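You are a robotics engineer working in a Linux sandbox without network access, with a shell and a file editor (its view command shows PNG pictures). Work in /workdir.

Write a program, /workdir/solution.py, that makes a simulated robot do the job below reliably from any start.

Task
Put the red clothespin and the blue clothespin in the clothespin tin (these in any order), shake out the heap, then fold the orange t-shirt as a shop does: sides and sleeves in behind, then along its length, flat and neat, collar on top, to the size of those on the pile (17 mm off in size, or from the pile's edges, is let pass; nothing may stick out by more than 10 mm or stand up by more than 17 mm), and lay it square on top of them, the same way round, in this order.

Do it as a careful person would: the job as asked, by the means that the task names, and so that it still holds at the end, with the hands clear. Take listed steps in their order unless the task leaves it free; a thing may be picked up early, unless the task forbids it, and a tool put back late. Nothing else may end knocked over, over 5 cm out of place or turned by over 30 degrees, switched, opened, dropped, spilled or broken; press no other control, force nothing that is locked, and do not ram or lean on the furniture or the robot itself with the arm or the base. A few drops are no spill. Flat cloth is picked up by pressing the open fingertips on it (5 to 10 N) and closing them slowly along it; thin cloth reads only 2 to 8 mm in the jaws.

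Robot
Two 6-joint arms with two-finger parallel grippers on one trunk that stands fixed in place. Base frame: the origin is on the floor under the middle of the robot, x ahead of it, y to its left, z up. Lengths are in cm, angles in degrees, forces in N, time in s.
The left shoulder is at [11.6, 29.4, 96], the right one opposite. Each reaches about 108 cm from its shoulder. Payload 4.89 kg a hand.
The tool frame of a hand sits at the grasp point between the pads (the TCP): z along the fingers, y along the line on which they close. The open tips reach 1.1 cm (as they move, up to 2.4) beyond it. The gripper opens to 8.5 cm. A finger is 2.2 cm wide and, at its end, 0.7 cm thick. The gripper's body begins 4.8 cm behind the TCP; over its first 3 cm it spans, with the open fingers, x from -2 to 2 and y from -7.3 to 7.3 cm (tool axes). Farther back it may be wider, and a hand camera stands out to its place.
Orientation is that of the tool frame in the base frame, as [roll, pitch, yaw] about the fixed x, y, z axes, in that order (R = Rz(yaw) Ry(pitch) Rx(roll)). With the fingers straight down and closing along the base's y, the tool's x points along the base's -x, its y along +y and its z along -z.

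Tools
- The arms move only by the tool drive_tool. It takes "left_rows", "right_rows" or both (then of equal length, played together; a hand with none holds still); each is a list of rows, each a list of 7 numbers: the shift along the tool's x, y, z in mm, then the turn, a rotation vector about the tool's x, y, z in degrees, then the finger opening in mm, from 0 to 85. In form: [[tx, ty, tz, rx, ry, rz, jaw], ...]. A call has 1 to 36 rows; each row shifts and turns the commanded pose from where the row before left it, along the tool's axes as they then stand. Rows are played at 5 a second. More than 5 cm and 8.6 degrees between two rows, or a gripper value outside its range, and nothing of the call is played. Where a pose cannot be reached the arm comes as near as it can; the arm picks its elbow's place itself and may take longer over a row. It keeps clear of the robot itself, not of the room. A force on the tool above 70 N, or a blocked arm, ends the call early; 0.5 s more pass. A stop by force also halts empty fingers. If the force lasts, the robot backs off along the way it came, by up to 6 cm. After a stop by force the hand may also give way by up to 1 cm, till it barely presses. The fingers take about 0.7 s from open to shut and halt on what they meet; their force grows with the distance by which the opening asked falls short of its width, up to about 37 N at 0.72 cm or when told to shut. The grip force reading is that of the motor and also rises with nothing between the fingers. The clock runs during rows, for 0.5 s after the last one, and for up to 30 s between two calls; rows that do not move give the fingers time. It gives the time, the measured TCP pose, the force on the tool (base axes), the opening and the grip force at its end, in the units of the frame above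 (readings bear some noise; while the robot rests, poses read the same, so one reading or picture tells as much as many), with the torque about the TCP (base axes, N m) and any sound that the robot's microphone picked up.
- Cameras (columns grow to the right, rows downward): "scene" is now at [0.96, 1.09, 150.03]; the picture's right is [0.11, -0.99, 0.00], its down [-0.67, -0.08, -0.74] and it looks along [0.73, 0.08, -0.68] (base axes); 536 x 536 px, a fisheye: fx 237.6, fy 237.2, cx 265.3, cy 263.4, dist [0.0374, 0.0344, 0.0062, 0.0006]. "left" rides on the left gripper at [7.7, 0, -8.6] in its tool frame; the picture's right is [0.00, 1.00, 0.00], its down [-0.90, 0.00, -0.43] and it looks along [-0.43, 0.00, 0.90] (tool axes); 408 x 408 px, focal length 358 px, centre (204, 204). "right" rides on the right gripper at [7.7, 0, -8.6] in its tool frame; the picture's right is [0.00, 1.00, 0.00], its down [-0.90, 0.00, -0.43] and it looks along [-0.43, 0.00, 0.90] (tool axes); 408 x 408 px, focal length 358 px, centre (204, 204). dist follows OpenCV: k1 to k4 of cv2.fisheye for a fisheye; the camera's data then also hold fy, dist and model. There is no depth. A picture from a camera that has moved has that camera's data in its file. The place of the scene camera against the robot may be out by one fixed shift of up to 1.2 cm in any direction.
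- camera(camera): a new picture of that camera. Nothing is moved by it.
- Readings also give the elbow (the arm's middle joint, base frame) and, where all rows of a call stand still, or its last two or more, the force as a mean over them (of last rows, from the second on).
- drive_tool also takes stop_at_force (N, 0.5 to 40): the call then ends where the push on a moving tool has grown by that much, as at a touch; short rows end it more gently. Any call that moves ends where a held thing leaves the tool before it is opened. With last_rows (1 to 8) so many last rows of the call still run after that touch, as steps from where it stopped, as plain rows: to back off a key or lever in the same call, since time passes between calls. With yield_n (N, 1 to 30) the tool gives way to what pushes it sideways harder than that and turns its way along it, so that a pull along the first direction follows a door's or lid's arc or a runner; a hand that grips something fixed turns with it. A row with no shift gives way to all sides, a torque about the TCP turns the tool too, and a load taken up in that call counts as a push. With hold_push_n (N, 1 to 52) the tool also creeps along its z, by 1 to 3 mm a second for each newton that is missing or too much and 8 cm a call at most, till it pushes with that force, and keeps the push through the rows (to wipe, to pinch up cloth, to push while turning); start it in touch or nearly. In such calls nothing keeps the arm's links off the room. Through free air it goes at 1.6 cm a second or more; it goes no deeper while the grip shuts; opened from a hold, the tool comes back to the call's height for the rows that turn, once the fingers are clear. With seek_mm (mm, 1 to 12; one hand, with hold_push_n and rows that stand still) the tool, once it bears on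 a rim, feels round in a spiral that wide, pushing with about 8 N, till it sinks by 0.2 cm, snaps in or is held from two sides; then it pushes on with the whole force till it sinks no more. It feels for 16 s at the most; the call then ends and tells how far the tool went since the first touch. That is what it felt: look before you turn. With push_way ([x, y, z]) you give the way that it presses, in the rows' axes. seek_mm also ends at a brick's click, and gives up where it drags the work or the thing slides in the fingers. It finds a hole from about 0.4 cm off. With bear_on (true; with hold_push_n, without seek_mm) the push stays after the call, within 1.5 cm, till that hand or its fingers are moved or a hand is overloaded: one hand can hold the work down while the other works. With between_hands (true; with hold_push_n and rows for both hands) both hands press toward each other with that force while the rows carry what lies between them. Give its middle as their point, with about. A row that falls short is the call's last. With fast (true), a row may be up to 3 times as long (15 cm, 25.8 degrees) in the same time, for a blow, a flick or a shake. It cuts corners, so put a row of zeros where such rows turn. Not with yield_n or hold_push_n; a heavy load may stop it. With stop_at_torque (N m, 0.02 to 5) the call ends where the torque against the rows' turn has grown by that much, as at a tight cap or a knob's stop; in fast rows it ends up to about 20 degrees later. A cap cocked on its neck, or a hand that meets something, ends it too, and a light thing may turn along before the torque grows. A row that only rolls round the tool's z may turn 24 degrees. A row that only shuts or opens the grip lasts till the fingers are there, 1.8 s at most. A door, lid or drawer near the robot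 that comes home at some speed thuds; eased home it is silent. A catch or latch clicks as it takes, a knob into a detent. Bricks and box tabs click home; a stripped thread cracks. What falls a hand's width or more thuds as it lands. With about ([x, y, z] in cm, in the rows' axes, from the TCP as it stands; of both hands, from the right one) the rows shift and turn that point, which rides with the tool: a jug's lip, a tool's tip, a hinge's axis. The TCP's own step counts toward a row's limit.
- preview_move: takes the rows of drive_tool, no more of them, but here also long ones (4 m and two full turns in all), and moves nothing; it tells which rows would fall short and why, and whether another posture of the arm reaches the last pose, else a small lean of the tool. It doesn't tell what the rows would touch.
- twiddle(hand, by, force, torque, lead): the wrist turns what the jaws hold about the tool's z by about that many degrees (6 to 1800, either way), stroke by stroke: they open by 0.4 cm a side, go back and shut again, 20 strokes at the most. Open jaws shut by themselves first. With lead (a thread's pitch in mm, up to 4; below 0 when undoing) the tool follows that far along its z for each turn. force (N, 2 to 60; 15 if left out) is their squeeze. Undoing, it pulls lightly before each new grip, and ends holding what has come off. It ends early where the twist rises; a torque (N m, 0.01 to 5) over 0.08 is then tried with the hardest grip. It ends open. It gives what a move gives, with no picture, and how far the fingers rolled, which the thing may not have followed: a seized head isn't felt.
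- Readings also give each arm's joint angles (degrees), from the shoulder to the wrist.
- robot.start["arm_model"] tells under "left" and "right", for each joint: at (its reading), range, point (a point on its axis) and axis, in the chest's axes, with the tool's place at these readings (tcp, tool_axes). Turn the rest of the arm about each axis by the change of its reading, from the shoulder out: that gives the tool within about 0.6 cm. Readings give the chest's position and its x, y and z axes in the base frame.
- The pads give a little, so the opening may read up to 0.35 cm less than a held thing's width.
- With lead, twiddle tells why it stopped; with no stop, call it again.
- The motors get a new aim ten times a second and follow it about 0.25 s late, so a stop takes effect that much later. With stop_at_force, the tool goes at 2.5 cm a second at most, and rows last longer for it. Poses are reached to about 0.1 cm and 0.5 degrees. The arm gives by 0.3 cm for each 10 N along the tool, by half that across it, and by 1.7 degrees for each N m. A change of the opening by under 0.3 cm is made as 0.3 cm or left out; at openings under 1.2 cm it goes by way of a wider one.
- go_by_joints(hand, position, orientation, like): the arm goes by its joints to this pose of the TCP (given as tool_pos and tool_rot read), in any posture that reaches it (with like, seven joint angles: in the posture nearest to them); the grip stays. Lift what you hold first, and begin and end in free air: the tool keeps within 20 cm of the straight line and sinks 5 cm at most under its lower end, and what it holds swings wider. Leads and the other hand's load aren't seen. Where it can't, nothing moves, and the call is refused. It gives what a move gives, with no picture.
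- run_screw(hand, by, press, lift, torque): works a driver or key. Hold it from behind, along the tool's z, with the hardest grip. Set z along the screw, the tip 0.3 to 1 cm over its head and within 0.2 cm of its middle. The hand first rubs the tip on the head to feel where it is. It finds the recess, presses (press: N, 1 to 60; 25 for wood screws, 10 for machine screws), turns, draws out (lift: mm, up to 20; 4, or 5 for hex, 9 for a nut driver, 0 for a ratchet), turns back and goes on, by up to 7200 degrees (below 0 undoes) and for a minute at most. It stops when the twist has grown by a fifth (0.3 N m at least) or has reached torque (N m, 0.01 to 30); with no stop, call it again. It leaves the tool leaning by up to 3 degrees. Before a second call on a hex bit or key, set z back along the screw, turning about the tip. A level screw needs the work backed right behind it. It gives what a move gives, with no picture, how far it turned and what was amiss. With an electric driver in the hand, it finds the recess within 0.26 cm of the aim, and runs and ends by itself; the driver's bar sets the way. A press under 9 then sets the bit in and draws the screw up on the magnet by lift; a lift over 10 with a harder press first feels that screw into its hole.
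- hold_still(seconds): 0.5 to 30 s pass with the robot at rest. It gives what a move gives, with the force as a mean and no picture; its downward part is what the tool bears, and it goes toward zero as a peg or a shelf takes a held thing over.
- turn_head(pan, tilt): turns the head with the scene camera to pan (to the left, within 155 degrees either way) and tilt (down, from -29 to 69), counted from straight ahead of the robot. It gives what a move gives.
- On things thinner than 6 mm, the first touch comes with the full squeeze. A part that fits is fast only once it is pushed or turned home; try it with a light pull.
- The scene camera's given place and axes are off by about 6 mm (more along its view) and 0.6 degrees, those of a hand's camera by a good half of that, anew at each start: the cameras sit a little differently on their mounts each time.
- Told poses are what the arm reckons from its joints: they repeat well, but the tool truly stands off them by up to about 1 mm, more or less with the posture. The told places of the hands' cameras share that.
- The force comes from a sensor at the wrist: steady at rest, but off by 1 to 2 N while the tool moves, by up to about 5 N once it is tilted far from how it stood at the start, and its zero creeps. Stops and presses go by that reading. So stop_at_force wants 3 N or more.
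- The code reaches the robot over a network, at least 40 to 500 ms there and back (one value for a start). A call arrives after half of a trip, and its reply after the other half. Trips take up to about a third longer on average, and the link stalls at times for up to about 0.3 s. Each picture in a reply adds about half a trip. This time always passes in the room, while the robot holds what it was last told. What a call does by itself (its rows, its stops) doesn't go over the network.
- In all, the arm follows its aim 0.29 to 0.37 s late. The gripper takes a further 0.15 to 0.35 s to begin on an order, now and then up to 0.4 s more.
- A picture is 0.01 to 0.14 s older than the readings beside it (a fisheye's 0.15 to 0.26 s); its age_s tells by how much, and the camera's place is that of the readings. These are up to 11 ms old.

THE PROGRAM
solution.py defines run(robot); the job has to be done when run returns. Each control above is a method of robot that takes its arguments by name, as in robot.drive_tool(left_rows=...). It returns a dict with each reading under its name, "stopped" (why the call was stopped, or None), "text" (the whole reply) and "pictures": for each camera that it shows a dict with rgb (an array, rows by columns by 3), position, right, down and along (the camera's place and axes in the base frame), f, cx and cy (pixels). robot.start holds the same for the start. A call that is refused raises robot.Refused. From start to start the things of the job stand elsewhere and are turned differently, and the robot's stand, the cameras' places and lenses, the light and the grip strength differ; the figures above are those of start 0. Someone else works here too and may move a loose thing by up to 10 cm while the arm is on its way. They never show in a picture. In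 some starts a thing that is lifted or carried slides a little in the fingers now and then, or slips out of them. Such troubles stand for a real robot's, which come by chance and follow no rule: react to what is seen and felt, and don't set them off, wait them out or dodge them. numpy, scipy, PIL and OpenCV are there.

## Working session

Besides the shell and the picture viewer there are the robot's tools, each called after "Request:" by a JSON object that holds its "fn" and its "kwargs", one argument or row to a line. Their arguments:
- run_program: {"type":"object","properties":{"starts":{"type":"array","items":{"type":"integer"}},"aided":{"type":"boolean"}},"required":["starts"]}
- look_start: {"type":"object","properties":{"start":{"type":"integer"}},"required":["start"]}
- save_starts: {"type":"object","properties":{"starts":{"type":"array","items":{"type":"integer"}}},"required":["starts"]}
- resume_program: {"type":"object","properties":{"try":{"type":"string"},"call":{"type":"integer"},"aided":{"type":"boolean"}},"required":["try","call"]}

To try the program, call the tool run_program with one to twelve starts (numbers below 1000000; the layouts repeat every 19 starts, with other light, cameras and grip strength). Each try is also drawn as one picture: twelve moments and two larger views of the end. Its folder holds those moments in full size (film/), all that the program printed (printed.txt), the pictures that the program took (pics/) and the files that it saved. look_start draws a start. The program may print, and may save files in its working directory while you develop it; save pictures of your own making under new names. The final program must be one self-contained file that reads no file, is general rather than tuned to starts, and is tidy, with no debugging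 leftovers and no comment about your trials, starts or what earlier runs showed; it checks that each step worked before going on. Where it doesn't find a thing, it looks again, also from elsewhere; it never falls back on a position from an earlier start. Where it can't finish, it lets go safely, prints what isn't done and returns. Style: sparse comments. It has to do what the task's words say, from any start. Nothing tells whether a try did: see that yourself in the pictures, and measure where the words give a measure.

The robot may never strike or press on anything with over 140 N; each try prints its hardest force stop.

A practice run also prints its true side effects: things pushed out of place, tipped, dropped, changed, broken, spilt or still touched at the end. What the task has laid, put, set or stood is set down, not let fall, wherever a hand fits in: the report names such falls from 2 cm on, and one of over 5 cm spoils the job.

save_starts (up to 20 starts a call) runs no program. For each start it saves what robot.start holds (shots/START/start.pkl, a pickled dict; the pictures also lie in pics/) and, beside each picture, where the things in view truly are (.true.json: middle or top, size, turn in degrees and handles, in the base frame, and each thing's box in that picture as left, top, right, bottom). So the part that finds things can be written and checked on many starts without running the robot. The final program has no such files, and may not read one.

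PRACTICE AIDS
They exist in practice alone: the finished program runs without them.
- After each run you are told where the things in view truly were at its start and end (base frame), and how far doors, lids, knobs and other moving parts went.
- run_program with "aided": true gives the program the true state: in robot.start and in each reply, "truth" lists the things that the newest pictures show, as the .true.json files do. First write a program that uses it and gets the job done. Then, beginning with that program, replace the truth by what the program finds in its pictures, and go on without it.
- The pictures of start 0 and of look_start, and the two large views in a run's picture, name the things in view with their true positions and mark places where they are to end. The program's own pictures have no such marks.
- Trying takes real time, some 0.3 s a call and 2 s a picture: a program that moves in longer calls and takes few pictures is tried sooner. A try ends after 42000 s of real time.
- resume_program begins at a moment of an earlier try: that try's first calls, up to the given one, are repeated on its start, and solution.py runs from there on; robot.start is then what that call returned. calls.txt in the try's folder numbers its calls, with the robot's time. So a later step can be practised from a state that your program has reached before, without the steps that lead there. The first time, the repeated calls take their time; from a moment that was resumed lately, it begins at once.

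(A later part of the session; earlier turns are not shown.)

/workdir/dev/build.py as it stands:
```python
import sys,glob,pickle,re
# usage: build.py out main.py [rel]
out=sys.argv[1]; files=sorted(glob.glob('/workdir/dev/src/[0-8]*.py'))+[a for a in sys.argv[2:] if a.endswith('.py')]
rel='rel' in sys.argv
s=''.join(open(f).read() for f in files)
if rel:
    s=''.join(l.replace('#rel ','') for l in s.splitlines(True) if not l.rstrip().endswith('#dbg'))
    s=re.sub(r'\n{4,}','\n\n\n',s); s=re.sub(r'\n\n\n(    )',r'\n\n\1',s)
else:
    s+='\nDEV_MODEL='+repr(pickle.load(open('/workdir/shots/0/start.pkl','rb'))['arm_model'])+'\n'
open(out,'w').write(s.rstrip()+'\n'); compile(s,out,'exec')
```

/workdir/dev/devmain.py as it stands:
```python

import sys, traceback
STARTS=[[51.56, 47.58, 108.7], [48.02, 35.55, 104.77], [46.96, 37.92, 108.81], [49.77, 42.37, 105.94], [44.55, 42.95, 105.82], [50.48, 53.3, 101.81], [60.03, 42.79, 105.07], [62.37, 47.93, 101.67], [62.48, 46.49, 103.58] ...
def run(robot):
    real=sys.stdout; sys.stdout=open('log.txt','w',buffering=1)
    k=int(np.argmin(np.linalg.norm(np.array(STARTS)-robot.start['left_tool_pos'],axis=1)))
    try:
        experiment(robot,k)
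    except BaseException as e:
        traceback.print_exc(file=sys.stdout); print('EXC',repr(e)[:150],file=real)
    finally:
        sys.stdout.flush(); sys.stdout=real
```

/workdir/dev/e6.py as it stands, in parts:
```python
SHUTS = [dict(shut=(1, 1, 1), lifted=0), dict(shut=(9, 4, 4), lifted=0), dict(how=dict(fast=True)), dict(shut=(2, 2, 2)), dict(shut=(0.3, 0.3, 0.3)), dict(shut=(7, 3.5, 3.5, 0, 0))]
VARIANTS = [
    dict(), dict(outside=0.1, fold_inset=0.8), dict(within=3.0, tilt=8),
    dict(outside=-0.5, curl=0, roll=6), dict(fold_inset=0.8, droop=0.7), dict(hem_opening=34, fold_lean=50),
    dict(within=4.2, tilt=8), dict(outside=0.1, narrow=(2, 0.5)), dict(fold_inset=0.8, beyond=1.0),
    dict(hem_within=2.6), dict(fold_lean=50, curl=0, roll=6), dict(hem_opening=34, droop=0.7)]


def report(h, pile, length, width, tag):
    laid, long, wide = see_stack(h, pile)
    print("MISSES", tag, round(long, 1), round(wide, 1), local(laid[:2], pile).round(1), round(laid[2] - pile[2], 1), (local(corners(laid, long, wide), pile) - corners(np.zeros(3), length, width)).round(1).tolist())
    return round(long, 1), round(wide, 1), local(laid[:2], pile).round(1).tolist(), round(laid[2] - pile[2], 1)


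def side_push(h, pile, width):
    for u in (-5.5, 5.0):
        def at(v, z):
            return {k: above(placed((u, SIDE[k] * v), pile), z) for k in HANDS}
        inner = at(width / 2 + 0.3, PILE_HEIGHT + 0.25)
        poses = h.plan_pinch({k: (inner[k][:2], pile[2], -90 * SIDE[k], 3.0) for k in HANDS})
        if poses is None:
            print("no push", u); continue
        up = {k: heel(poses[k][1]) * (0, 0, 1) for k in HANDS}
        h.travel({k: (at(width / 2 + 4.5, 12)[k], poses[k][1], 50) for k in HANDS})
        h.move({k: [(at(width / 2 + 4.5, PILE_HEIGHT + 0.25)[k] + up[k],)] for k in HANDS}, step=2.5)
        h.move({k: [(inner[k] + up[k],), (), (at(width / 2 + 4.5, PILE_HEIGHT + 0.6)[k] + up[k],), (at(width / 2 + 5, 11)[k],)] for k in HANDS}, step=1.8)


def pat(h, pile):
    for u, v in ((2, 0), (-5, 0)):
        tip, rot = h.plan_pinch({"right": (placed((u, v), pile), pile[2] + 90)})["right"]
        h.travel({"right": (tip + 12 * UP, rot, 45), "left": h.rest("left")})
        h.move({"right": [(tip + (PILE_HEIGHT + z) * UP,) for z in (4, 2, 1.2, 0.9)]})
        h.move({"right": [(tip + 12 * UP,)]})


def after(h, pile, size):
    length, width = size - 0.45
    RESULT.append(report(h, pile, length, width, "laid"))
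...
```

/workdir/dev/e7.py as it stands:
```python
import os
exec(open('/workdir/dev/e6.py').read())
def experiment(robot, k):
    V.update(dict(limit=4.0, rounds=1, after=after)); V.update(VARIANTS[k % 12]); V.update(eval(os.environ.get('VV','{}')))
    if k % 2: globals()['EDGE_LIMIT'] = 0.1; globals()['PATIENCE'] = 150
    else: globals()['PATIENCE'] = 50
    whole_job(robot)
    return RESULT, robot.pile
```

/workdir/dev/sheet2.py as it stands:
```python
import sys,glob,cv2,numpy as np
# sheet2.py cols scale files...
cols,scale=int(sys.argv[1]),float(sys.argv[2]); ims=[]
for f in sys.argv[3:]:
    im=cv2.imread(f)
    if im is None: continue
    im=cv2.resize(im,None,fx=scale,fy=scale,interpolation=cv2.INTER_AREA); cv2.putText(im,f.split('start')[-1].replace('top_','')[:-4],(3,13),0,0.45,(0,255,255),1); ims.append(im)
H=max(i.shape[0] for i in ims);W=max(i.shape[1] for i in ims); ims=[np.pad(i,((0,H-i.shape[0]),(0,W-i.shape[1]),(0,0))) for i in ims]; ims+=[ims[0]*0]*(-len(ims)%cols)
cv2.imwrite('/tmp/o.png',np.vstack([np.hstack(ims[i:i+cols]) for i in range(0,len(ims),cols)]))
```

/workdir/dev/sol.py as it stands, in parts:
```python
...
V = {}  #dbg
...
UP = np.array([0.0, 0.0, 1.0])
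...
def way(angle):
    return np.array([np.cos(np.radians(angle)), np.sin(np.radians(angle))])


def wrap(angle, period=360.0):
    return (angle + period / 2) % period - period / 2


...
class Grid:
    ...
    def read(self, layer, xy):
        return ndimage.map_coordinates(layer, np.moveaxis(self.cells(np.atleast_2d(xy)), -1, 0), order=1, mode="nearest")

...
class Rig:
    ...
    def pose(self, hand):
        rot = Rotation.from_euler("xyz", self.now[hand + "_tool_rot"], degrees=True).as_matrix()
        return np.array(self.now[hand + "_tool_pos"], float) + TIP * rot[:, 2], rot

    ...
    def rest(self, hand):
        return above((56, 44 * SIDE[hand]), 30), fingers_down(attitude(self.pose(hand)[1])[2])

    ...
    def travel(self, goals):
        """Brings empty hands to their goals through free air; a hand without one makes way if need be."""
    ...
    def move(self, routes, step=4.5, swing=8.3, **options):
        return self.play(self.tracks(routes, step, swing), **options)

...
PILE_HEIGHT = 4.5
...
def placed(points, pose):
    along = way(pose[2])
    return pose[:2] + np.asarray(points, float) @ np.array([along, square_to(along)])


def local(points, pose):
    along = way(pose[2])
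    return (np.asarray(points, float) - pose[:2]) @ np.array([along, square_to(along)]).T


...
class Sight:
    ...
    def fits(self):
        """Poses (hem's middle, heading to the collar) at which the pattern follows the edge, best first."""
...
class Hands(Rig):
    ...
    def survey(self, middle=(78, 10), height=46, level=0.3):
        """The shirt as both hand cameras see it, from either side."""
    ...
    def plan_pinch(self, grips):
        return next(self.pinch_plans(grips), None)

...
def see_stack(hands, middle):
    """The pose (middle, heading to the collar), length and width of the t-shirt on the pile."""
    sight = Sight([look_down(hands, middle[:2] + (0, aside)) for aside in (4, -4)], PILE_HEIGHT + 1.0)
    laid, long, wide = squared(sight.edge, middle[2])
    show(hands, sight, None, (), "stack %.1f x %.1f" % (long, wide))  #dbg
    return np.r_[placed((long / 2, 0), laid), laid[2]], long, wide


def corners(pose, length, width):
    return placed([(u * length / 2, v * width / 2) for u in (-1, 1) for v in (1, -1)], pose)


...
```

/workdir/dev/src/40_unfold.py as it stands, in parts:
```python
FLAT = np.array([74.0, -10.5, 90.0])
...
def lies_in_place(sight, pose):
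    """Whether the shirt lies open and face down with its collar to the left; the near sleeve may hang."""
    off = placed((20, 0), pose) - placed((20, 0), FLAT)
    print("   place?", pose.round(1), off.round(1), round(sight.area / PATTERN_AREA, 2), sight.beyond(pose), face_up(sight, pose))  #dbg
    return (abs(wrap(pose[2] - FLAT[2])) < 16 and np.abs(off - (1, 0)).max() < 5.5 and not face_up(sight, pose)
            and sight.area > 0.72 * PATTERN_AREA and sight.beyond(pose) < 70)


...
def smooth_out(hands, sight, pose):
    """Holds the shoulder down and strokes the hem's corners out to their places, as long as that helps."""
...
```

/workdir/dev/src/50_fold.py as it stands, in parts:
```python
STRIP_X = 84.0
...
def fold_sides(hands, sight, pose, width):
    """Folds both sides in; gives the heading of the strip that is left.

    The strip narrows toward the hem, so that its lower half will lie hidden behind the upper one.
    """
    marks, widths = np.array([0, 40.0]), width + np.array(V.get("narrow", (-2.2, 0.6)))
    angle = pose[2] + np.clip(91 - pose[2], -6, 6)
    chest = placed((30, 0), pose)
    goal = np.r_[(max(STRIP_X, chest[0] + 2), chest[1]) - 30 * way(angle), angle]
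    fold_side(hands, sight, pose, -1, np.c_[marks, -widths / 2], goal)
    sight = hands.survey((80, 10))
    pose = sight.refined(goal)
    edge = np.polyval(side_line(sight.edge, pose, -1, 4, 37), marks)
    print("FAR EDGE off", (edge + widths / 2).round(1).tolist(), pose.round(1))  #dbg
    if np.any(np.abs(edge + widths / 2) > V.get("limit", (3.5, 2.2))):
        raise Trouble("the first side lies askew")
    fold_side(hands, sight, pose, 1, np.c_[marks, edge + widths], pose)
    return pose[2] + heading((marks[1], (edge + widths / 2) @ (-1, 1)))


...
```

View /tmp/o.png

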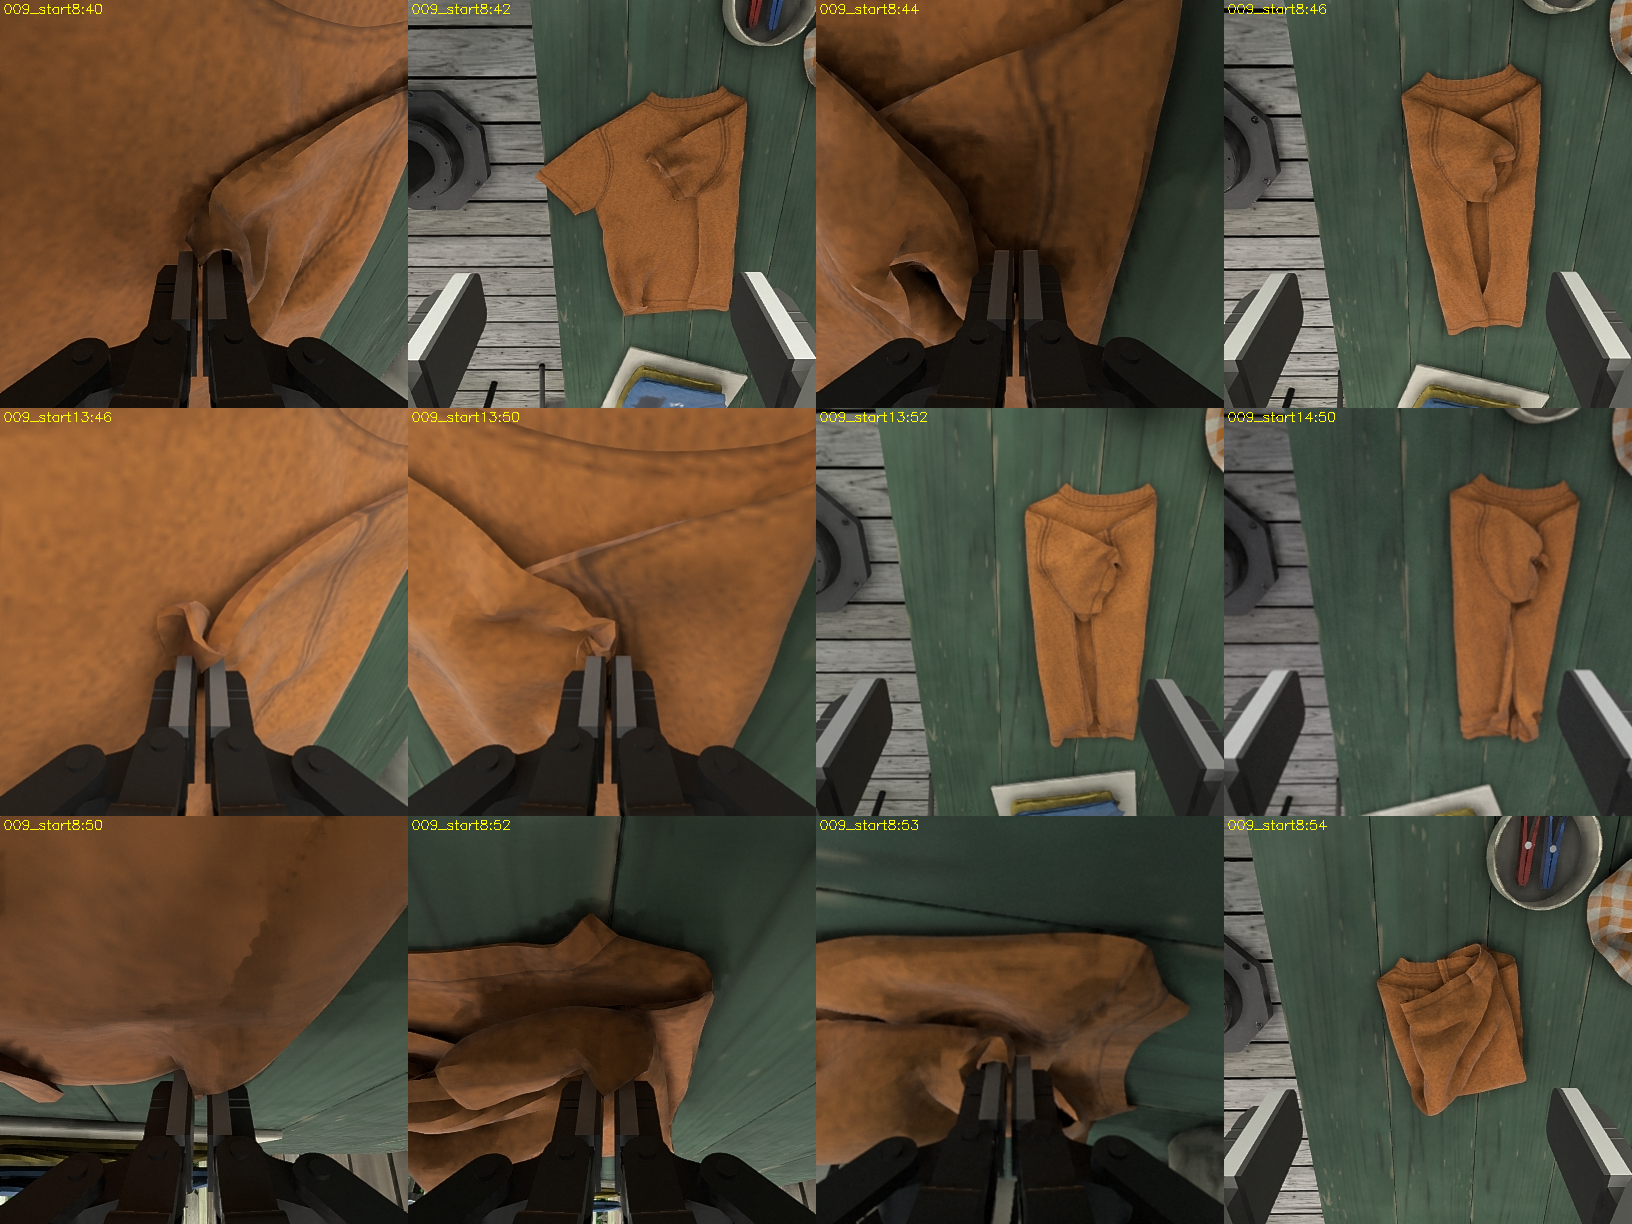

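```bash
cd /workdir; python3 dev/sheet2.py 7 0.6 runs/009_start12/top*.png runs/009_start16/top_02[468].png runs/009_start16/top_03[02468].png runs/009_start13/top_0[5-7]*.png  runs/009_start14/top_0[5-7][0-9].png; python3 - <<'EOF'
import cv2
im=cv2.imread('/tmp/o.png'); print(im.shape)
EOF
grep -E "^SIGHT.*(line|spread|side)|SPAN|anew|CROSSED|MISSED" runs/009_start12/log.txt | tr '\n' ';' | cut -c1-1200
```

```text
(945, 1680, 3)
SIGHT 40 261 True line;SIGHT 42 454 True line;SIGHT 44 552 True spread;SPAN 44.53703616529669;SIGHT 46 792 True side;CROSSED 113;SPAN 32.038990170602176;SIGHT 49 1057 True spread;Taking hold anew: the cloth slipped from the fingers;SIGHT 51 474 True spread;MISSED ['right'];SPAN 42.71807749426115;SIGHT 53 806 True side;Taking hold anew: the cloth slipped from the fingers;SIGHT 55 617 True side;SPAN 24.52817372278676;SIGHT 58 1249 False side;CROSSED -141;SPAN 29.364945739878916;SIGHT 61 955 True spread;SPAN 30.054349243860244;
```

View /tmp/o.png

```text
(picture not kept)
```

```bash
cd /workdir/dev; python3 - <<'EOF'
p='src/50_fold.py'; s=open(p).read()
s=s.replace('''    angle = pose[2] + np.clip(91 - pose[2], -6, 6)
    chest = placed((30, 0), pose)
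    goal = np.r_[(max(STRIP_X, chest[0] + 2), chest[1]) - 30 * way(angle), angle]
''','''    angle = pose[2] + np.clip(92 - pose[2], -8, 8)
    x, y = placed((30, 0), pose)
    goal = np.r_[(max(STRIP_X, x + 2), y + np.clip(FLAT[1] - 0.5 - pose[1], -2, 2)) - 30 * way(angle), angle]
''')
open(p,'w').write(s)
p='src/40_unfold.py'; s=open(p).read()
s=s.replace('abs(wrap(pose[2] - FLAT[2])) < 16 and','abs(wrap(pose[2] - FLAT[2] - 2)) < 14 and')
open(p,'w').write(s)
open('e6.py','w').write('''

VARIANTS = [
    dict(), dict(tilt=8, brush=0.25), dict(rub=3, rise=-0.4),
    dict(tilt=8, hem_tilt=14), dict(fold_lean=20, level=1.6), dict(tilt=8, hem_inset=2.4),
    dict(brush=0.25, hem_tilt=14), dict(tilt=8, rub=3), dict(rise=-0.4),
    dict(tilt=8, fold_lean=20, level=1.6), dict(brush=0.7, hem_inset=2.4), dict(tilt=8)]


def report(h, pile, length, width, tag):
    laid, long, wide = see_stack(h, pile)
    print("MISSES", tag, round(long, 1), round(wide, 1), local(laid[:2], pile).round(1), round(laid[2] - pile[2], 1), (local(corners(laid, long, wide), pile) - corners(np.zeros(3), length, width)).round(1).tolist())
    return round(long, 1), round(wide, 1), local(laid[:2], pile).round(1).tolist(), round(laid[2] - pile[2], 1)


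def pat(h, pile):
    poses = [h.plan_pinch({"right": (placed((u, 0), pile), pile[2] + 90)})["right"] for u in (5, 0, -5.5)]
    h.travel({"right": (poses[0][0] + 12 * UP, poses[0][1], 70), "left": h.rest("left")})
    h.move({"right": [(tip + (PILE_HEIGHT + z) * UP, rot) for tip, rot in poses for z in (6, 6, 2.5, 1.5, 1.2, 1.2, 6)]})


def after(h, pile, size):
    length, width = size - 0.45
    RESULT.append(report(h, pile, length, width, "laid"))
    print("TRUTH", h.truth.get("orange t-shirt"))
    pat(h, pile)


RESULT = []
whole_job = run


def experiment(robot, k):
    V.update(dict(limit=4.0, wall=6500, retry_wall=5000, rounds=12, after=after)); V.update(VARIANTS[k % 12]); print(V)
    whole_job(robot)
    return RESULT
''')
open('e7.py','w').write('''import os
exec(open('/workdir/dev/e6.py').read())
def experiment(robot, k):
    V.update(dict(limit=4.0, rounds=3, after=after, lack=0.3)); V.update(VARIANTS[k % 12]); V.update(eval(os.environ.get('VV','{}')))
    globals()['PATIENCE'] = 50
    if k % 2: globals()['lies_flat'] = lambda *a: True
    else:
        def quick(h):
            s = h.survey(); return smooth_out(h, s, s.fits()[0][1])
        globals()['shake_out'] = quick
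    whole_job(robot)
    return RESULT, robot.pile
''')
EOF
time timeout 400 python3 sim.py e7.py "state='ready',pins_done=True,bend=.9,kc=.12,ky=.15,th=.38" 0 1 | cut -c1-300; for k in 0 1; do grep -vE "drive|shot|jaws" /tmp/m/start$k/log.txt | cut -c1-160 | tail -42; done
```

```text
   lacks [ 74.5 -11.3  93.8] {1: [-0.2, 0.7], -1: [-0.1, -0.3]}
SIGHT 16 1316 True smooth
SIGHT 18 1316 True 
   lacks [ 74.4 -11.3  93.8] {1: [-0.3, 0.7], -1: [-0.1, -0.3]}
   corners [ 30.5 -25.1] [  0.4 -15.4] [ 74.4 -11.3  93.8] [ 85. -11.  92.]
SIGHT 18 1316 True fold -1
GRAB left [[-22, 29]]
GRAB right [[-16, 3]]
FOLD {'left': [([106.2, 19.0, 75.4], [30.0, -16.0], -90), ([102.5, 19.0, 81.1], [15.0, -24.0], -90), ([93.5, 19.0, 84.0], [17.0, -8.0], -90), ([84.5, 19.0, 81.1
SIGHT 22 1096 True 
FAR EDGE off [-0.1, -0.0] [ 84.5 -12.   93.2]
   corners [30.9 23.9] [ 0.2 15.5] [ 84.5 -12.   93.2] [ 84.5 -12.   93.2]
SIGHT 22 1096 True fold 1
GRAB left [[22, 30]]
GRAB right [[13, 1]]
FOLD {'left': [([61.3, 17.3, 75.0], [-0.0, -0.0], -85), ([64.8, 17.7, 80.8], [-5.0, -0.0], -85), ([73.3, 18.5, 83.6], [-17.0, -2.0], -85), ([81.8, 19.2, 80.8], 
SIGHT 26 713 True 
STRIP [ 85.4 -12.3  95. ] 43.27315080637789 17.67484156817889 [array([-7.00e-03,  8.78e+00]), array([ 2.000e-03, -8.581e+00])]
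   hem left 0.3 -8.0
   hem right 1.1 8.0
SIGHT 26 713 True length
GRAB left [[-13, 1]]
GRAB right [[9, 1]]
MISSED ['left']
GRAB left [[-13, 1]]
FOLD {'left': [([91.6, -9.9, 76.0], [10.0, -45.0], 113), ([91.1, -4.6, 84.3], [9.0, -44.0], 113), ([90.0, 8.2, 88.6], [-3.0, -50.0], 113), ([88.9, 21.0, 84.3], 
SIGHT 36 335 True 
SIGHT 36 335 True packet 20.0 x 19.2
PACKET [83.2 10.4 94.3] [ 9.5 -9.5]
PILE [ 83.31 -34.67] -16.0 21.8 18.3 None
PILE [ 82.65 -16.94] -16.1 21.9 18.3 None
TAKE 0 30 -6 52 5.908137718545332
GRAB left [[-7, 19], [-16, 23], [-6, 24]]
GRAB right [[6, 18], [13, 19], [5, 23]]
LAY {'left': [([89.1, 14.0, 78.2], [4.0, 22.0], -177), ([86.9, 21.3, 90.2], [-9.0, -1.0], -165), ([90.3, 9.4, 97.9], [6.0, -31.0], -144), ([92.7, -2.7, 97.4], [
SIGHT 50 336 True stack 19.5 x 20.1
MISSES laid 19.5 20.1 [-1.5  0.6] -3.3 [[0.2, 2.0], [-0.9, 0.3], [-2.1, 0.9], [-3.2, -0.9]]
TRUTH None
SIGHT 52 336 True stack 19.5 x 19.9
STACK [19.5 19.9] [[0.4, 1.6], [-0.7, 0.5], [-2.3, 0.5], [-3.5, -0.7]] None
SIGHT 54 336 True stack 19.6 x 19.9
Not done: folding the t-shirt onto the pile (the t-shirt does not lie square on the pile)
   lacks [ 72.8 -10.9  95.8] {1: [-0.3, 1.4], -1: [-0.5, -0.0]}
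SIGHT 19 1191 True smooth
SIGHT 21 1192 True 
   lacks [ 72.8 -10.9  95.8] {1: [-0.3, 1.4], -1: [-0.5, -0.0]}
   corners [ 28.9 -23.4] [  0.4 -15.7] [ 72.8 -10.9  95.8] [ 85.  -11.1  92. ]
SIGHT 21 1192 True fold -1
GRAB left [[-22, 29]]
GRAB right [[-16, 3]]
FOLD {'left': [([104.5, 18.3, 75.0], [20.0, -20.0], -90), ([101.3, 18.3, 80.2], [15.0, -10.0], -90), ([93.5, 18.3, 82.8], [17.0, -0.0], -90), ([85.7, 18.3, 80.2
SIGHT 25 1098 True 
FAR EDGE off [-0.1, -0.3] [ 84.9 -12.   95.2]
   corners [31.4 23.4] [ 0.4 15.5] [ 84.9 -12.   95.2] [ 84.9 -12.   95.2]
SIGHT 25 1098 True fold 1
GRAB left [[22, 30]]
GRAB right [[16, 3]]
FOLD {'left': [([61.1, 17.0, 75.1], [0.0, 0.0], -83), ([64.6, 17.4, 80.7], [-5.0, -1.0], -83), ([72.8, 18.4, 83.4], [-17.0, -2.0], -83), ([81.1, 19.4, 80.7], [-
SIGHT 29 682 True 
STRIP [ 85.3 -11.9  95.3] 42.44702470957948 17.103500022979787 [array([0.014, 7.898]), array([-0.012, -8.046])]
   hem left 1.0 -7.2
   hem right 1.2 7.4
SIGHT 29 682 True length
GRAB left [[-12, 1]]
GRAB right [[8, 1]]
MISSED ['right']
GRAB right [[9, 0]]
FOLD {'left': [([90.8, -10.0, 76.1], [4.0, -58.0], 95), ([90.3, -4.8, 84.1], [4.0, -46.0], 95), ([89.2, 7.8, 88.3], [-6.0, -51.0], 95), ([88.0, 20.4, 84.1], [-7
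SIGHT 39 337 True 
SIGHT 39 337 True packet 20.8 x 17.9
PACKET [83.5  9.9 98.3] [ 8.8 -8.8]
PILE [ 78.35 -35.11] 18.1 21.8 18.3 None
PILE [ 75.03 -17.17] 18.1 21.8 18.3 None
TAKE 0 34 -6 52 5.220511134393391
GRAB left [[-14, 19], [-7, 19], [-15, 26], [-6, 24]]
GRAB right [[4, 19], [12, 21], [4, 24]]
LAY {'left': [([88.5, 13.8, 78.2], [3.0, 23.0], -173), ([85.4, 21.2, 91.0], [-9.0, -1.0], -161), ([85.8, 12.1, 98.8], [13.0, -29.0], -129), ([84.7, 1.8, 98.2], 
SIGHT 53 329 True stack 20.5 x 18.1
MISSES laid 20.5 18.1 [-1.6  0.3] -1.2 [[-0.8, 0.5], [-1.2, 0.6], [-2.0, 0.0], [-2.4, 0.2]]
TRUTH None
SIGHT 55 329 True stack 20.5 x 18.1
STACK [20.5 18.1] [[-0.6, 0.2], [-0.9, 0.8], [-2.2, -0.2], [-2.6, 0.4]] None
SIGHT 57 330 True stack 20.4 x 18.1
Not done: folding the t-shirt onto the pile (the t-shirt does not lie square on the pile)0 t188 busy40 real37 grips9 ([(np.float64(19.5), np.float64(20.1), [-1.5, 0.6], np.float64(-3.3))], (array([ 83.046042 , -34.6040042]), -106.0)) []
1 t208 busy56 real45 grips11 ([(np.float64(20.5), np.float64(18.1), [-1.6, 0.3], np.float64(-1.2))], (array([ 78.24905327, -35.14734665]), -72.0)) []

real	0m45.900s
user	1m21.439s
sys	0m0.988s
```

```bash
cd /workdir; grep -E "packet [0-9]|stack [0-9]|STRIP" runs/00[678]*/log.txt | cut -c1-150; python3 dev/build.py solution.py dev/e6.py dev/devmain.py; rm -rf dev/src_010; cp -r dev/src dev/src_010
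```

```text
runs/008_start1/log.txt:STRIP [ 85.  -10.9  94.5] 42.90672036984941 18.26381968673128 [array([-0.026,  9.362]), array([ 0.025, -9.222])]
runs/008_start1/log.txt:SIGHT 29 397 True packet 24.6 x 18.4
runs/008_start1/log.txt:SIGHT 43 437 True stack 26.0 x 20.4
runs/008_start1/log.txt:SIGHT 45 435 True stack 26.0 x 20.4
runs/008_start5/log.txt:STRIP [ 87.4 -12.3 100.6] 42.697561569904586 19.274235320864733 [array([0.018, 9.013]), array([-0.026, -8.03 ])]
runs/008_start5/log.txt:SIGHT 29 408 True packet 24.1 x 19.2
runs/008_start5/log.txt:SIGHT 43 419 False stack 24.4 x 20.3
runs/008_start5/log.txt:SIGHT 45 427 True stack 25.3 x 20.5
runs/008_start9/log.txt:STRIP [ 84.  -11.3  95. ] 41.96202915775467 18.418663944738583 [array([3.00e-03, 8.83e+00]), array([ 4.000e-03, -8.982e+00])]
runs/008_start9/log.txt:SIGHT 33 388 True packet 22.6 x 19.0
runs/008_start9/log.txt:SIGHT 47 458 False stack 22.9 x 24.0
runs/008_start9/log.txt:SIGHT 49 466 True stack 23.0 x 24.4
```

Request:
{"fn": "run_program", "kwargs": {
  "starts": [19,20,21,22,23,24,25,26,27,28,29,30],
  "aided": true
}}

```text
start 19: the program ran to its end; ended at 418 s after 196 calls; force stops 0; side effects: none; picture: runs/010_start19/film.png
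truly, at the start (base frame, cm): red clothespin middle [65.4, 40.5, 74.7], turned -92.0 degrees; clothespin tin inside top [86.6, 44.8, 74.4], turned -106.0 degrees; blue clothespin middle [74.4, 38.4, 74.7], turned -90.0 degrees; orange t-shirt middle [85.5, 0.4, 76.8], its own corners (two of the hem, then the upper outer ends) [[86.4, -6.1, 74.2], [93.2, 0.1, 74.2], [94.5, 3.9, 74.1], [79.8, -7.0, 74.1]], the middle of its top edge [83.4, 10.4, 74.2], 20% lying open
truly, at the end (base frame, cm): blue clothespin middle [88.0, 44.8, 75.1], turned -91.0 degrees; orange t-shirt middle [83.3, -34.6, 80.4], its own corners (two of the hem, then the upper outer ends) [[94.8, -28.7, 78.6], [89.7, -41.2, 79.1], [85.6, -34.2, 79.5], [85.4, -38.7, 80.4]], the middle of its top edge [94.0, -35.4, 79.8], 29% lying open; folded blue t-shirt middle [83.6, -35.0, 77.9], turned -103.0 degrees; folded yellow t-shirt middle [83.4, -34.8, 75.8], turned -106.0 degrees; laundry board middle [83.4, -34.6, 74.4], turned -104.0 degrees; clothespin tin middle [86.6, 44.8, 76.5], turned -106.0 degrees

start 20: the program ran to its end; ended at 492 s after 200 calls; force stops 0; side effects: none; picture: runs/010_start20/film.png
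truly, at the start (base frame, cm): red clothespin middle [65.2, 38.8, 74.7], turned -89.0 degrees; blue clothespin middle [73.3, 38.9, 74.7], turned -107.0 degrees; orange t-shirt middle [85.8, 0.4, 76.8], its own corners (two of the hem, then the upper outer ends) [[88.5, -5.6, 74.2], [93.3, 2.2, 74.2], [93.5, 6.3, 74.1], [82.3, -8.2, 74.1]], the middle of its top edge [81.1, 9.5, 74.2], 20% lying open
truly, at the end (base frame, cm): orange t-shirt middle [78.0, -35.8, 80.2], its own corners (two of the hem, then the upper outer ends) [[86.9, -29.8, 80.4], [90.8, -34.7, 80.4], [78.9, -32.5, 80.3], [82.1, -38.8, 80.6]], the middle of its top edge [87.4, -31.7, 80.9], 27% lying open; folded blue t-shirt middle [78.7, -35.4, 77.9], turned -71.0 degrees; folded yellow t-shirt middle [78.5, -34.9, 75.8], turned -73.0 degrees; laundry board middle [78.3, -35.2, 74.4], turned -72.0 degrees
truly, parts that move: brown carton back bottom flap turns from 90 (shut) to 0 (open) degrees: 0 at the start, 0 to 0 on the way, 0 at the end

start 21: the program ran to its end; ended at 627 s after 280 calls; force stops 0; side effects: none; picture: runs/010_start21/film.png
truly, at the start (base frame, cm): red clothespin middle [64.9, 39.4, 74.7], turned -85.0 degrees; clothespin tin inside top [90.8, 41.2, 74.4], turned -80.0 degrees; blue clothespin middle [74.3, 40.0, 74.7], turned -98.0 degrees; orange t-shirt middle [86.5, 1.0, 76.8], its own corners (two of the hem, then the upper outer ends) [[92.6, -1.3, 74.2], [90.4, 7.6, 74.2], [87.6, 10.5, 74.1], [90.2, -7.6, 74.1]], the middle of its top edge [76.7, 3.9, 74.2], 20% lying open; clothespin tin middle [90.8, 41.2, 76.5], turned -80.0 degrees
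truly, at the end (base frame, cm): orange t-shirt middle [76.0, -34.6, 80.2], its own corners (two of the hem, then the upper outer ends) [[85.2, -29.3, 80.0], [86.8, -39.0, 79.9], [79.2, -30.7, 79.7], [77.3, -36.4, 80.3]], the middle of its top edge [86.7, -33.2, 79.4], 28% lying open; folded blue t-shirt middle [76.6, -35.0, 77.9], turned -85.0 degrees; folded yellow t-shirt middle [76.6, -34.3, 75.8], turned -87.0 degrees; laundry board middle [76.2, -34.7, 74.4], turned -86.0 degrees
truly, parts that move: brown carton back bottom flap turns from 90 (shut) to 0 (open) degrees: 0 at the start, 0 to 0 on the way, 0 at the end

start 22: the program ran to its end; ended at 468 s after 212 calls; force stops 0; side effects: none; picture: runs/010_start22/film.png
truly, at the start (base frame, cm): red clothespin middle [65.0, 43.6, 74.7], turned -80.0 degrees; clothespin tin inside top [85.7, 40.6, 74.4], turned -93.0 degrees; blue clothespin middle [73.7, 40.5, 74.7], turned -93.0 degrees; orange t-shirt middle [85.9, 2.5, 76.8], its own corners (two of the hem, then the upper outer ends) [[87.8, 8.7, 74.2], [79.0, 5.9, 74.2], [76.3, 2.9, 74.1], [94.2, 6.8, 74.1]], the middle of its top edge [83.7, -7.5, 74.2], 20% lying open
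truly, at the end (base frame, cm): clothespin tin inside top [85.7, 40.6, 74.4], turned -93.0 degrees; blue clothespin middle [87.2, 40.8, 75.1], turned -90.0 degrees; orange t-shirt middle [86.4, -36.1, 80.2], its own corners (two of the hem, then the upper outer ends) [[97.2, -32.6, 79.1], [97.8, -37.3, 79.7], [88.2, -34.1, 79.4], [88.0, -40.5, 80.4]], the middle of its top edge [96.5, -37.2, 81.4], 27% lying open; folded blue t-shirt middle [87.0, -36.9, 77.9], turned -98.0 degrees; clothespin tin middle [85.7, 40.6, 76.5], turned -93.0 degrees; folded yellow t-shirt middle [86.8, -37.2, 75.8], turned -101.0 degrees
truly, parts that move: brown carton back bottom flap turns from 90 (shut) to 0 (open) degrees: 0 at the start, 0 to 0 on the way, 0 at the end; brown carton left bottom flap turns from 90 (shut) to 0 (open) degrees: 0 at the start, 0 to 0 on the way, 0 at the end

start 23: the program ran to its end; ended at 460 s after 188 calls; force stops 0; side effects: pile board was pushed out of place; picture: runs/010_start23/film.png
truly, at the start (base frame, cm): red clothespin middle [66.8, 41.5, 74.7], turned -82.0 degrees; clothespin tin inside top [90.6, 43.7, 74.4], turned -101.0 degrees; blue clothespin middle [73.6, 39.5, 74.7], turned -97.0 degrees; orange t-shirt middle [86.0, 2.4, 76.8], its own corners (two of the hem, then the upper outer ends) [[88.3, 8.6, 74.2], [79.4, 6.4, 74.2], [76.4, 3.6, 74.1], [94.6, 6.1, 74.1]], the middle of its top edge [83.0, -7.3, 74.2], 20% lying open; clothespin tin middle [90.6, 43.7, 76.5], turned -101.0 degrees
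truly, at the end (base frame, cm): orange t-shirt middle [77.0, 16.3, 77.0], its own corners (two of the hem, then the upper outer ends) [[82.4, 22.5, 74.2], [66.4, 20.8, 74.6], [78.6, 15.7, 76.9], [75.9, 12.7, 74.5]], the middle of its top edge [81.3, 15.6, 74.2], 19% lying open; clothespin tin middle [90.6, 43.7, 76.5], turned -101.0 degrees; folded blue t-shirt middle [82.2, -17.3, 77.9], turned -86.0 degrees; folded yellow t-shirt middle [82.2, -16.8, 75.8], turned -89.0 degrees; laundry board middle [81.9, -17.0, 74.4], turned -88.0 degrees; checked napkin middle [109.6, 37.2, 76.0], its own corners [[119.7, 38.9, 74.1], [115.1, 28.9, 74.1], [111.8, 33.9, 76.4], [103.1, 43.4, 74.1]], 25% lying open

start 24: the program ran to its end; ended at 407 s after 195 calls; force stops 0; side effects: none; picture: runs/010_start24/film.png
truly, at the start (base frame, cm): red clothespin middle [67.6, 41.5, 74.7], turned -91.0 degrees; blue clothespin middle [71.8, 37.8, 74.7], turned -87.0 degrees; orange t-shirt middle [85.4, 2.6, 76.8], its own corners (two of the hem, then the upper outer ends) [[83.9, 9.0, 74.2], [77.7, 2.3, 74.2], [76.8, -1.7, 74.1], [90.5, 10.4, 74.1]], the middle of its top edge [88.3, -7.2, 74.2], 20% lying open; clothespin tin middle [89.1, 46.5, 76.5], turned -83.0 degrees
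truly, at the end (base frame, cm): orange t-shirt middle [87.3, -38.6, 80.5], its own corners (two of the hem, then the upper outer ends) [[95.0, -29.4, 77.9], [93.7, -36.1, 79.9], [89.6, -36.3, 80.2], [89.1, -41.8, 82.1]], the middle of its top edge [97.1, -37.0, 79.2], 26% lying open; folded blue t-shirt middle [87.8, -39.3, 77.9], turned -90.0 degrees; folded yellow t-shirt middle [87.7, -39.0, 75.8], turned -92.0 degrees
truly, parts that move: brown carton back bottom flap turns from 90 (shut) to 0 (open) degrees: 0 at the start, 0 to 0 on the way, 0 at the end

start 25: the program ran to its end; ended at 565 s after 241 calls; force stops 0; side effects: none; picture: runs/010_start25/film.png
truly, at the start (base frame, cm): red clothespin middle [67.1, 37.8, 74.7], turned -72.0 degrees; blue clothespin middle [72.0, 39.0, 74.7], turned -91.0 degrees; orange t-shirt middle [85.4, 0.4, 76.8], its own corners (two of the hem, then the upper outer ends) [[85.9, -6.2, 74.2], [93.1, -0.5, 74.2], [94.6, 3.3, 74.1], [79.2, -6.5, 74.1]], the middle of its top edge [84.1, 10.5, 74.2], 20% lying open; clothespin tin middle [87.0, 43.4, 76.5], turned -87.0 degrees
truly, at the end (base frame, cm): blue clothespin middle [88.6, 43.7, 75.1], turned -90.0 degrees; orange t-shirt middle [86.9, -30.4, 80.1], its own corners (two of the hem, then the upper outer ends) [[98.3, -22.3, 80.5], [99.6, -31.0, 80.4], [89.6, -26.4, 79.5], [87.4, -33.3, 80.8]], the middle of its top edge [96.3, -28.7, 80.6], 29% lying open; clothespin tin middle [87.0, 43.4, 76.5], turned -87.0 degrees; folded blue t-shirt middle [87.8, -30.1, 77.9], turned -80.0 degrees
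truly, parts that move: brown carton left bottom flap turns from 90 (shut) to 0 (open) degrees: 0 at the start, 0 to 0 on the way, 0 at the end

start 26: the program ran to its end; ended at 616 s after 258 calls; force stops 0; side effects: none; picture: runs/010_start26/film.png
truly, at the start (base frame, cm): red clothespin middle [66.1, 38.4, 74.7], turned -79.0 degrees; clothespin tin inside top [84.1, 44.1, 74.4], turned -65.0 degrees; blue clothespin middle [73.8, 40.4, 74.7], turned -89.0 degrees; orange t-shirt middle [85.5, 0.4, 76.8], its own corners (two of the hem, then the upper outer ends) [[86.0, -6.1, 74.2], [93.1, -0.4, 74.2], [94.6, 3.4, 74.1], [79.4, -6.6, 74.1]], the middle of its top edge [83.9, 10.5, 74.2], 20% lying open; clothespin tin middle [84.1, 44.1, 76.5], turned -65.0 degrees; folded blue t-shirt middle [89.5, -34.5, 77.9], turned -62.0 degrees; folded yellow t-shirt middle [89.1, -34.7, 75.8], turned -64.0 degrees; laundry board middle [89.1, -34.4, 74.4], turned -63.0 degrees
truly, at the end (base frame, cm): blue clothespin middle [85.6, 44.2, 75.1], turned -92.0 degrees; orange t-shirt middle [90.2, -34.5, 80.3], its own corners (two of the hem, then the upper outer ends) [[97.7, -22.8, 79.0], [97.3, -28.9, 80.6], [89.7, -32.8, 79.4], [94.5, -36.9, 81.5]], the middle of its top edge [98.5, -28.9, 81.9], 28% lying open; clothespin tin middle [84.1, 44.1, 76.5], turned -65.0 degrees

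start 27: the program ran to its end; ended at 561 s after 229 calls; force stops 0; side effects: none; picture: runs/010_start27/film.png
truly, at the start (base frame, cm): red clothespin middle [66.3, 40.5, 74.7], turned -99.0 degrees; blue clothespin middle [72.8, 39.0, 74.7], turned -84.0 degrees; orange t-shirt middle [85.7, 2.5, 76.8], its own corners (two of the hem, then the upper outer ends) [[85.9, 9.1, 74.2], [78.1, 4.2, 74.2], [76.2, 0.6, 74.1], [92.6, 8.8, 74.1]], the middle of its top edge [86.0, -7.6, 74.2], 21% lying open
truly, at the end (base frame, cm): orange t-shirt middle [76.6, 16.4, 76.6], its own corners (two of the hem, then the upper outer ends) [[82.2, 21.2, 74.2], [66.5, 21.6, 74.2], [80.3, 19.7, 74.1], [73.4, 17.2, 74.6]], the middle of its top edge [77.0, 16.2, 74.2], 22% lying open; folded blue t-shirt middle [83.5, -37.8, 77.9], turned -105.0 degrees; folded yellow t-shirt middle [83.3, -37.5, 75.8], turned -107.0 degrees; laundry board middle [83.3, -37.4, 74.4], turned -106.0 degrees
truly, parts that move: brown carton back bottom flap turns from 90 (shut) to 0 (open) degrees: 0 at the start, 0 to 0 on the way, 0 at the end

start 28: the program ran to its end; ended at 476 s after 210 calls; force stops 0; side effects: none; picture: runs/010_start28/film.png
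truly, at the start (base frame, cm): red clothespin middle [66.1, 42.3, 74.7], turned -66.0 degrees; blue clothespin middle [74.2, 38.4, 74.7], turned -92.0 degrees; orange t-shirt middle [84.6, 2.1, 76.8], its own corners (two of the hem, then the upper outer ends) [[78.7, 5.0, 74.2], [80.0, -4.1, 74.2], [82.4, -7.3, 74.1], [81.8, 10.9, 74.1]], the middle of its top edge [94.0, -1.9, 74.2], 20% lying open
truly, at the end (base frame, cm): blue clothespin middle [90.1, 44.3, 75.1], turned -93.0 degrees; orange t-shirt middle [80.1, -42.0, 80.4], its own corners (two of the hem, then the upper outer ends) [[88.7, -34.1, 77.6], [87.6, -42.9, 80.3], [82.9, -41.3, 80.2], [82.6, -46.4, 81.5]], the middle of its top edge [89.8, -43.5, 79.8], 26% lying open; folded blue t-shirt middle [80.1, -42.3, 77.9], turned -100.0 degrees; folded yellow t-shirt middle [79.9, -42.4, 75.8], turned -103.0 degrees; laundry board middle [79.8, -41.9, 74.4], turned -101.0 degrees; clothespin tin middle [88.4, 44.3, 76.5], turned -113.0 degrees

start 29: the program ran to its end; ended at 658 s after 272 calls; force stops 0; side effects: none; picture: runs/010_start29/film.png
truly, at the start (base frame, cm): red clothespin middle [68.2, 43.9, 74.7], turned -79.0 degrees; blue clothespin middle [74.8, 38.3, 74.7], turned -85.0 degrees; orange t-shirt middle [85.3, 0.4, 76.8], its own corners (two of the hem, then the upper outer ends) [[85.1, -6.2, 74.2], [92.9, -1.3, 74.2], [94.8, 2.3, 74.1], [78.4, -5.8, 74.1]], the middle of its top edge [85.0, 10.6, 74.2], 20% lying open; folded blue t-shirt middle [78.5, -29.9, 77.9], turned -78.0 degrees; folded yellow t-shirt middle [78.5, -28.9, 75.8], turned -81.0 degrees; laundry board middle [78.2, -29.6, 74.4], turned -79.0 degrees
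truly, at the end (base frame, cm): blue clothespin middle [88.6, 45.7, 75.1], turned -90.0 degrees; orange t-shirt middle [78.2, -29.7, 80.2], its own corners (two of the hem, then the upper outer ends) [[88.2, -17.3, 79.7], [88.8, -31.4, 80.1], [81.0, -25.7, 79.4], [77.8, -29.6, 80.9]], the middle of its top edge [87.9, -26.7, 79.8], 29% lying open; folded blue t-shirt middle [79.1, -29.9, 77.9], turned -75.0 degrees; folded yellow t-shirt middle [79.0, -29.0, 75.8], turned -78.0 degrees; laundry board middle [78.8, -29.6, 74.4], turned -76.0 degrees; clothespin tin middle [87.2, 45.6, 76.5], turned -113.0 degrees

start 30: the program ran to its end; ended at 478 s after 215 calls; force stops 0; side effects: none; picture: runs/010_start30/film.png
truly, at the start (base frame, cm): red clothespin middle [66.2, 43.8, 74.7], turned -116.0 degrees; blue clothespin middle [72.5, 40.6, 74.7], turned -86.0 degrees; orange t-shirt middle [86.3, 0.7, 76.8], its own corners (two of the hem, then the upper outer ends) [[91.5, -3.2, 74.2], [92.0, 5.9, 74.2], [90.2, 9.6, 74.1], [87.4, -8.5, 74.1]], the middle of its top edge [77.8, 6.4, 74.2], 21% lying open
truly, at the end (base frame, cm): blue clothespin middle [91.5, 39.6, 75.1], turned -92.0 degrees; orange t-shirt middle [75.6, -40.5, 80.3], its own corners (two of the hem, then the upper outer ends) [[87.5, -36.3, 79.2], [88.0, -44.9, 80.3], [76.7, -39.2, 79.6], [76.7, -44.3, 80.4]], the middle of its top edge [85.3, -38.5, 80.9], 27% lying open; folded blue t-shirt middle [77.0, -40.2, 77.9], turned -88.0 degrees; folded yellow t-shirt middle [76.9, -39.9, 75.8], turned -91.0 degrees; laundry board middle [76.7, -39.9, 74.4], turned -90.0 degrees
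```

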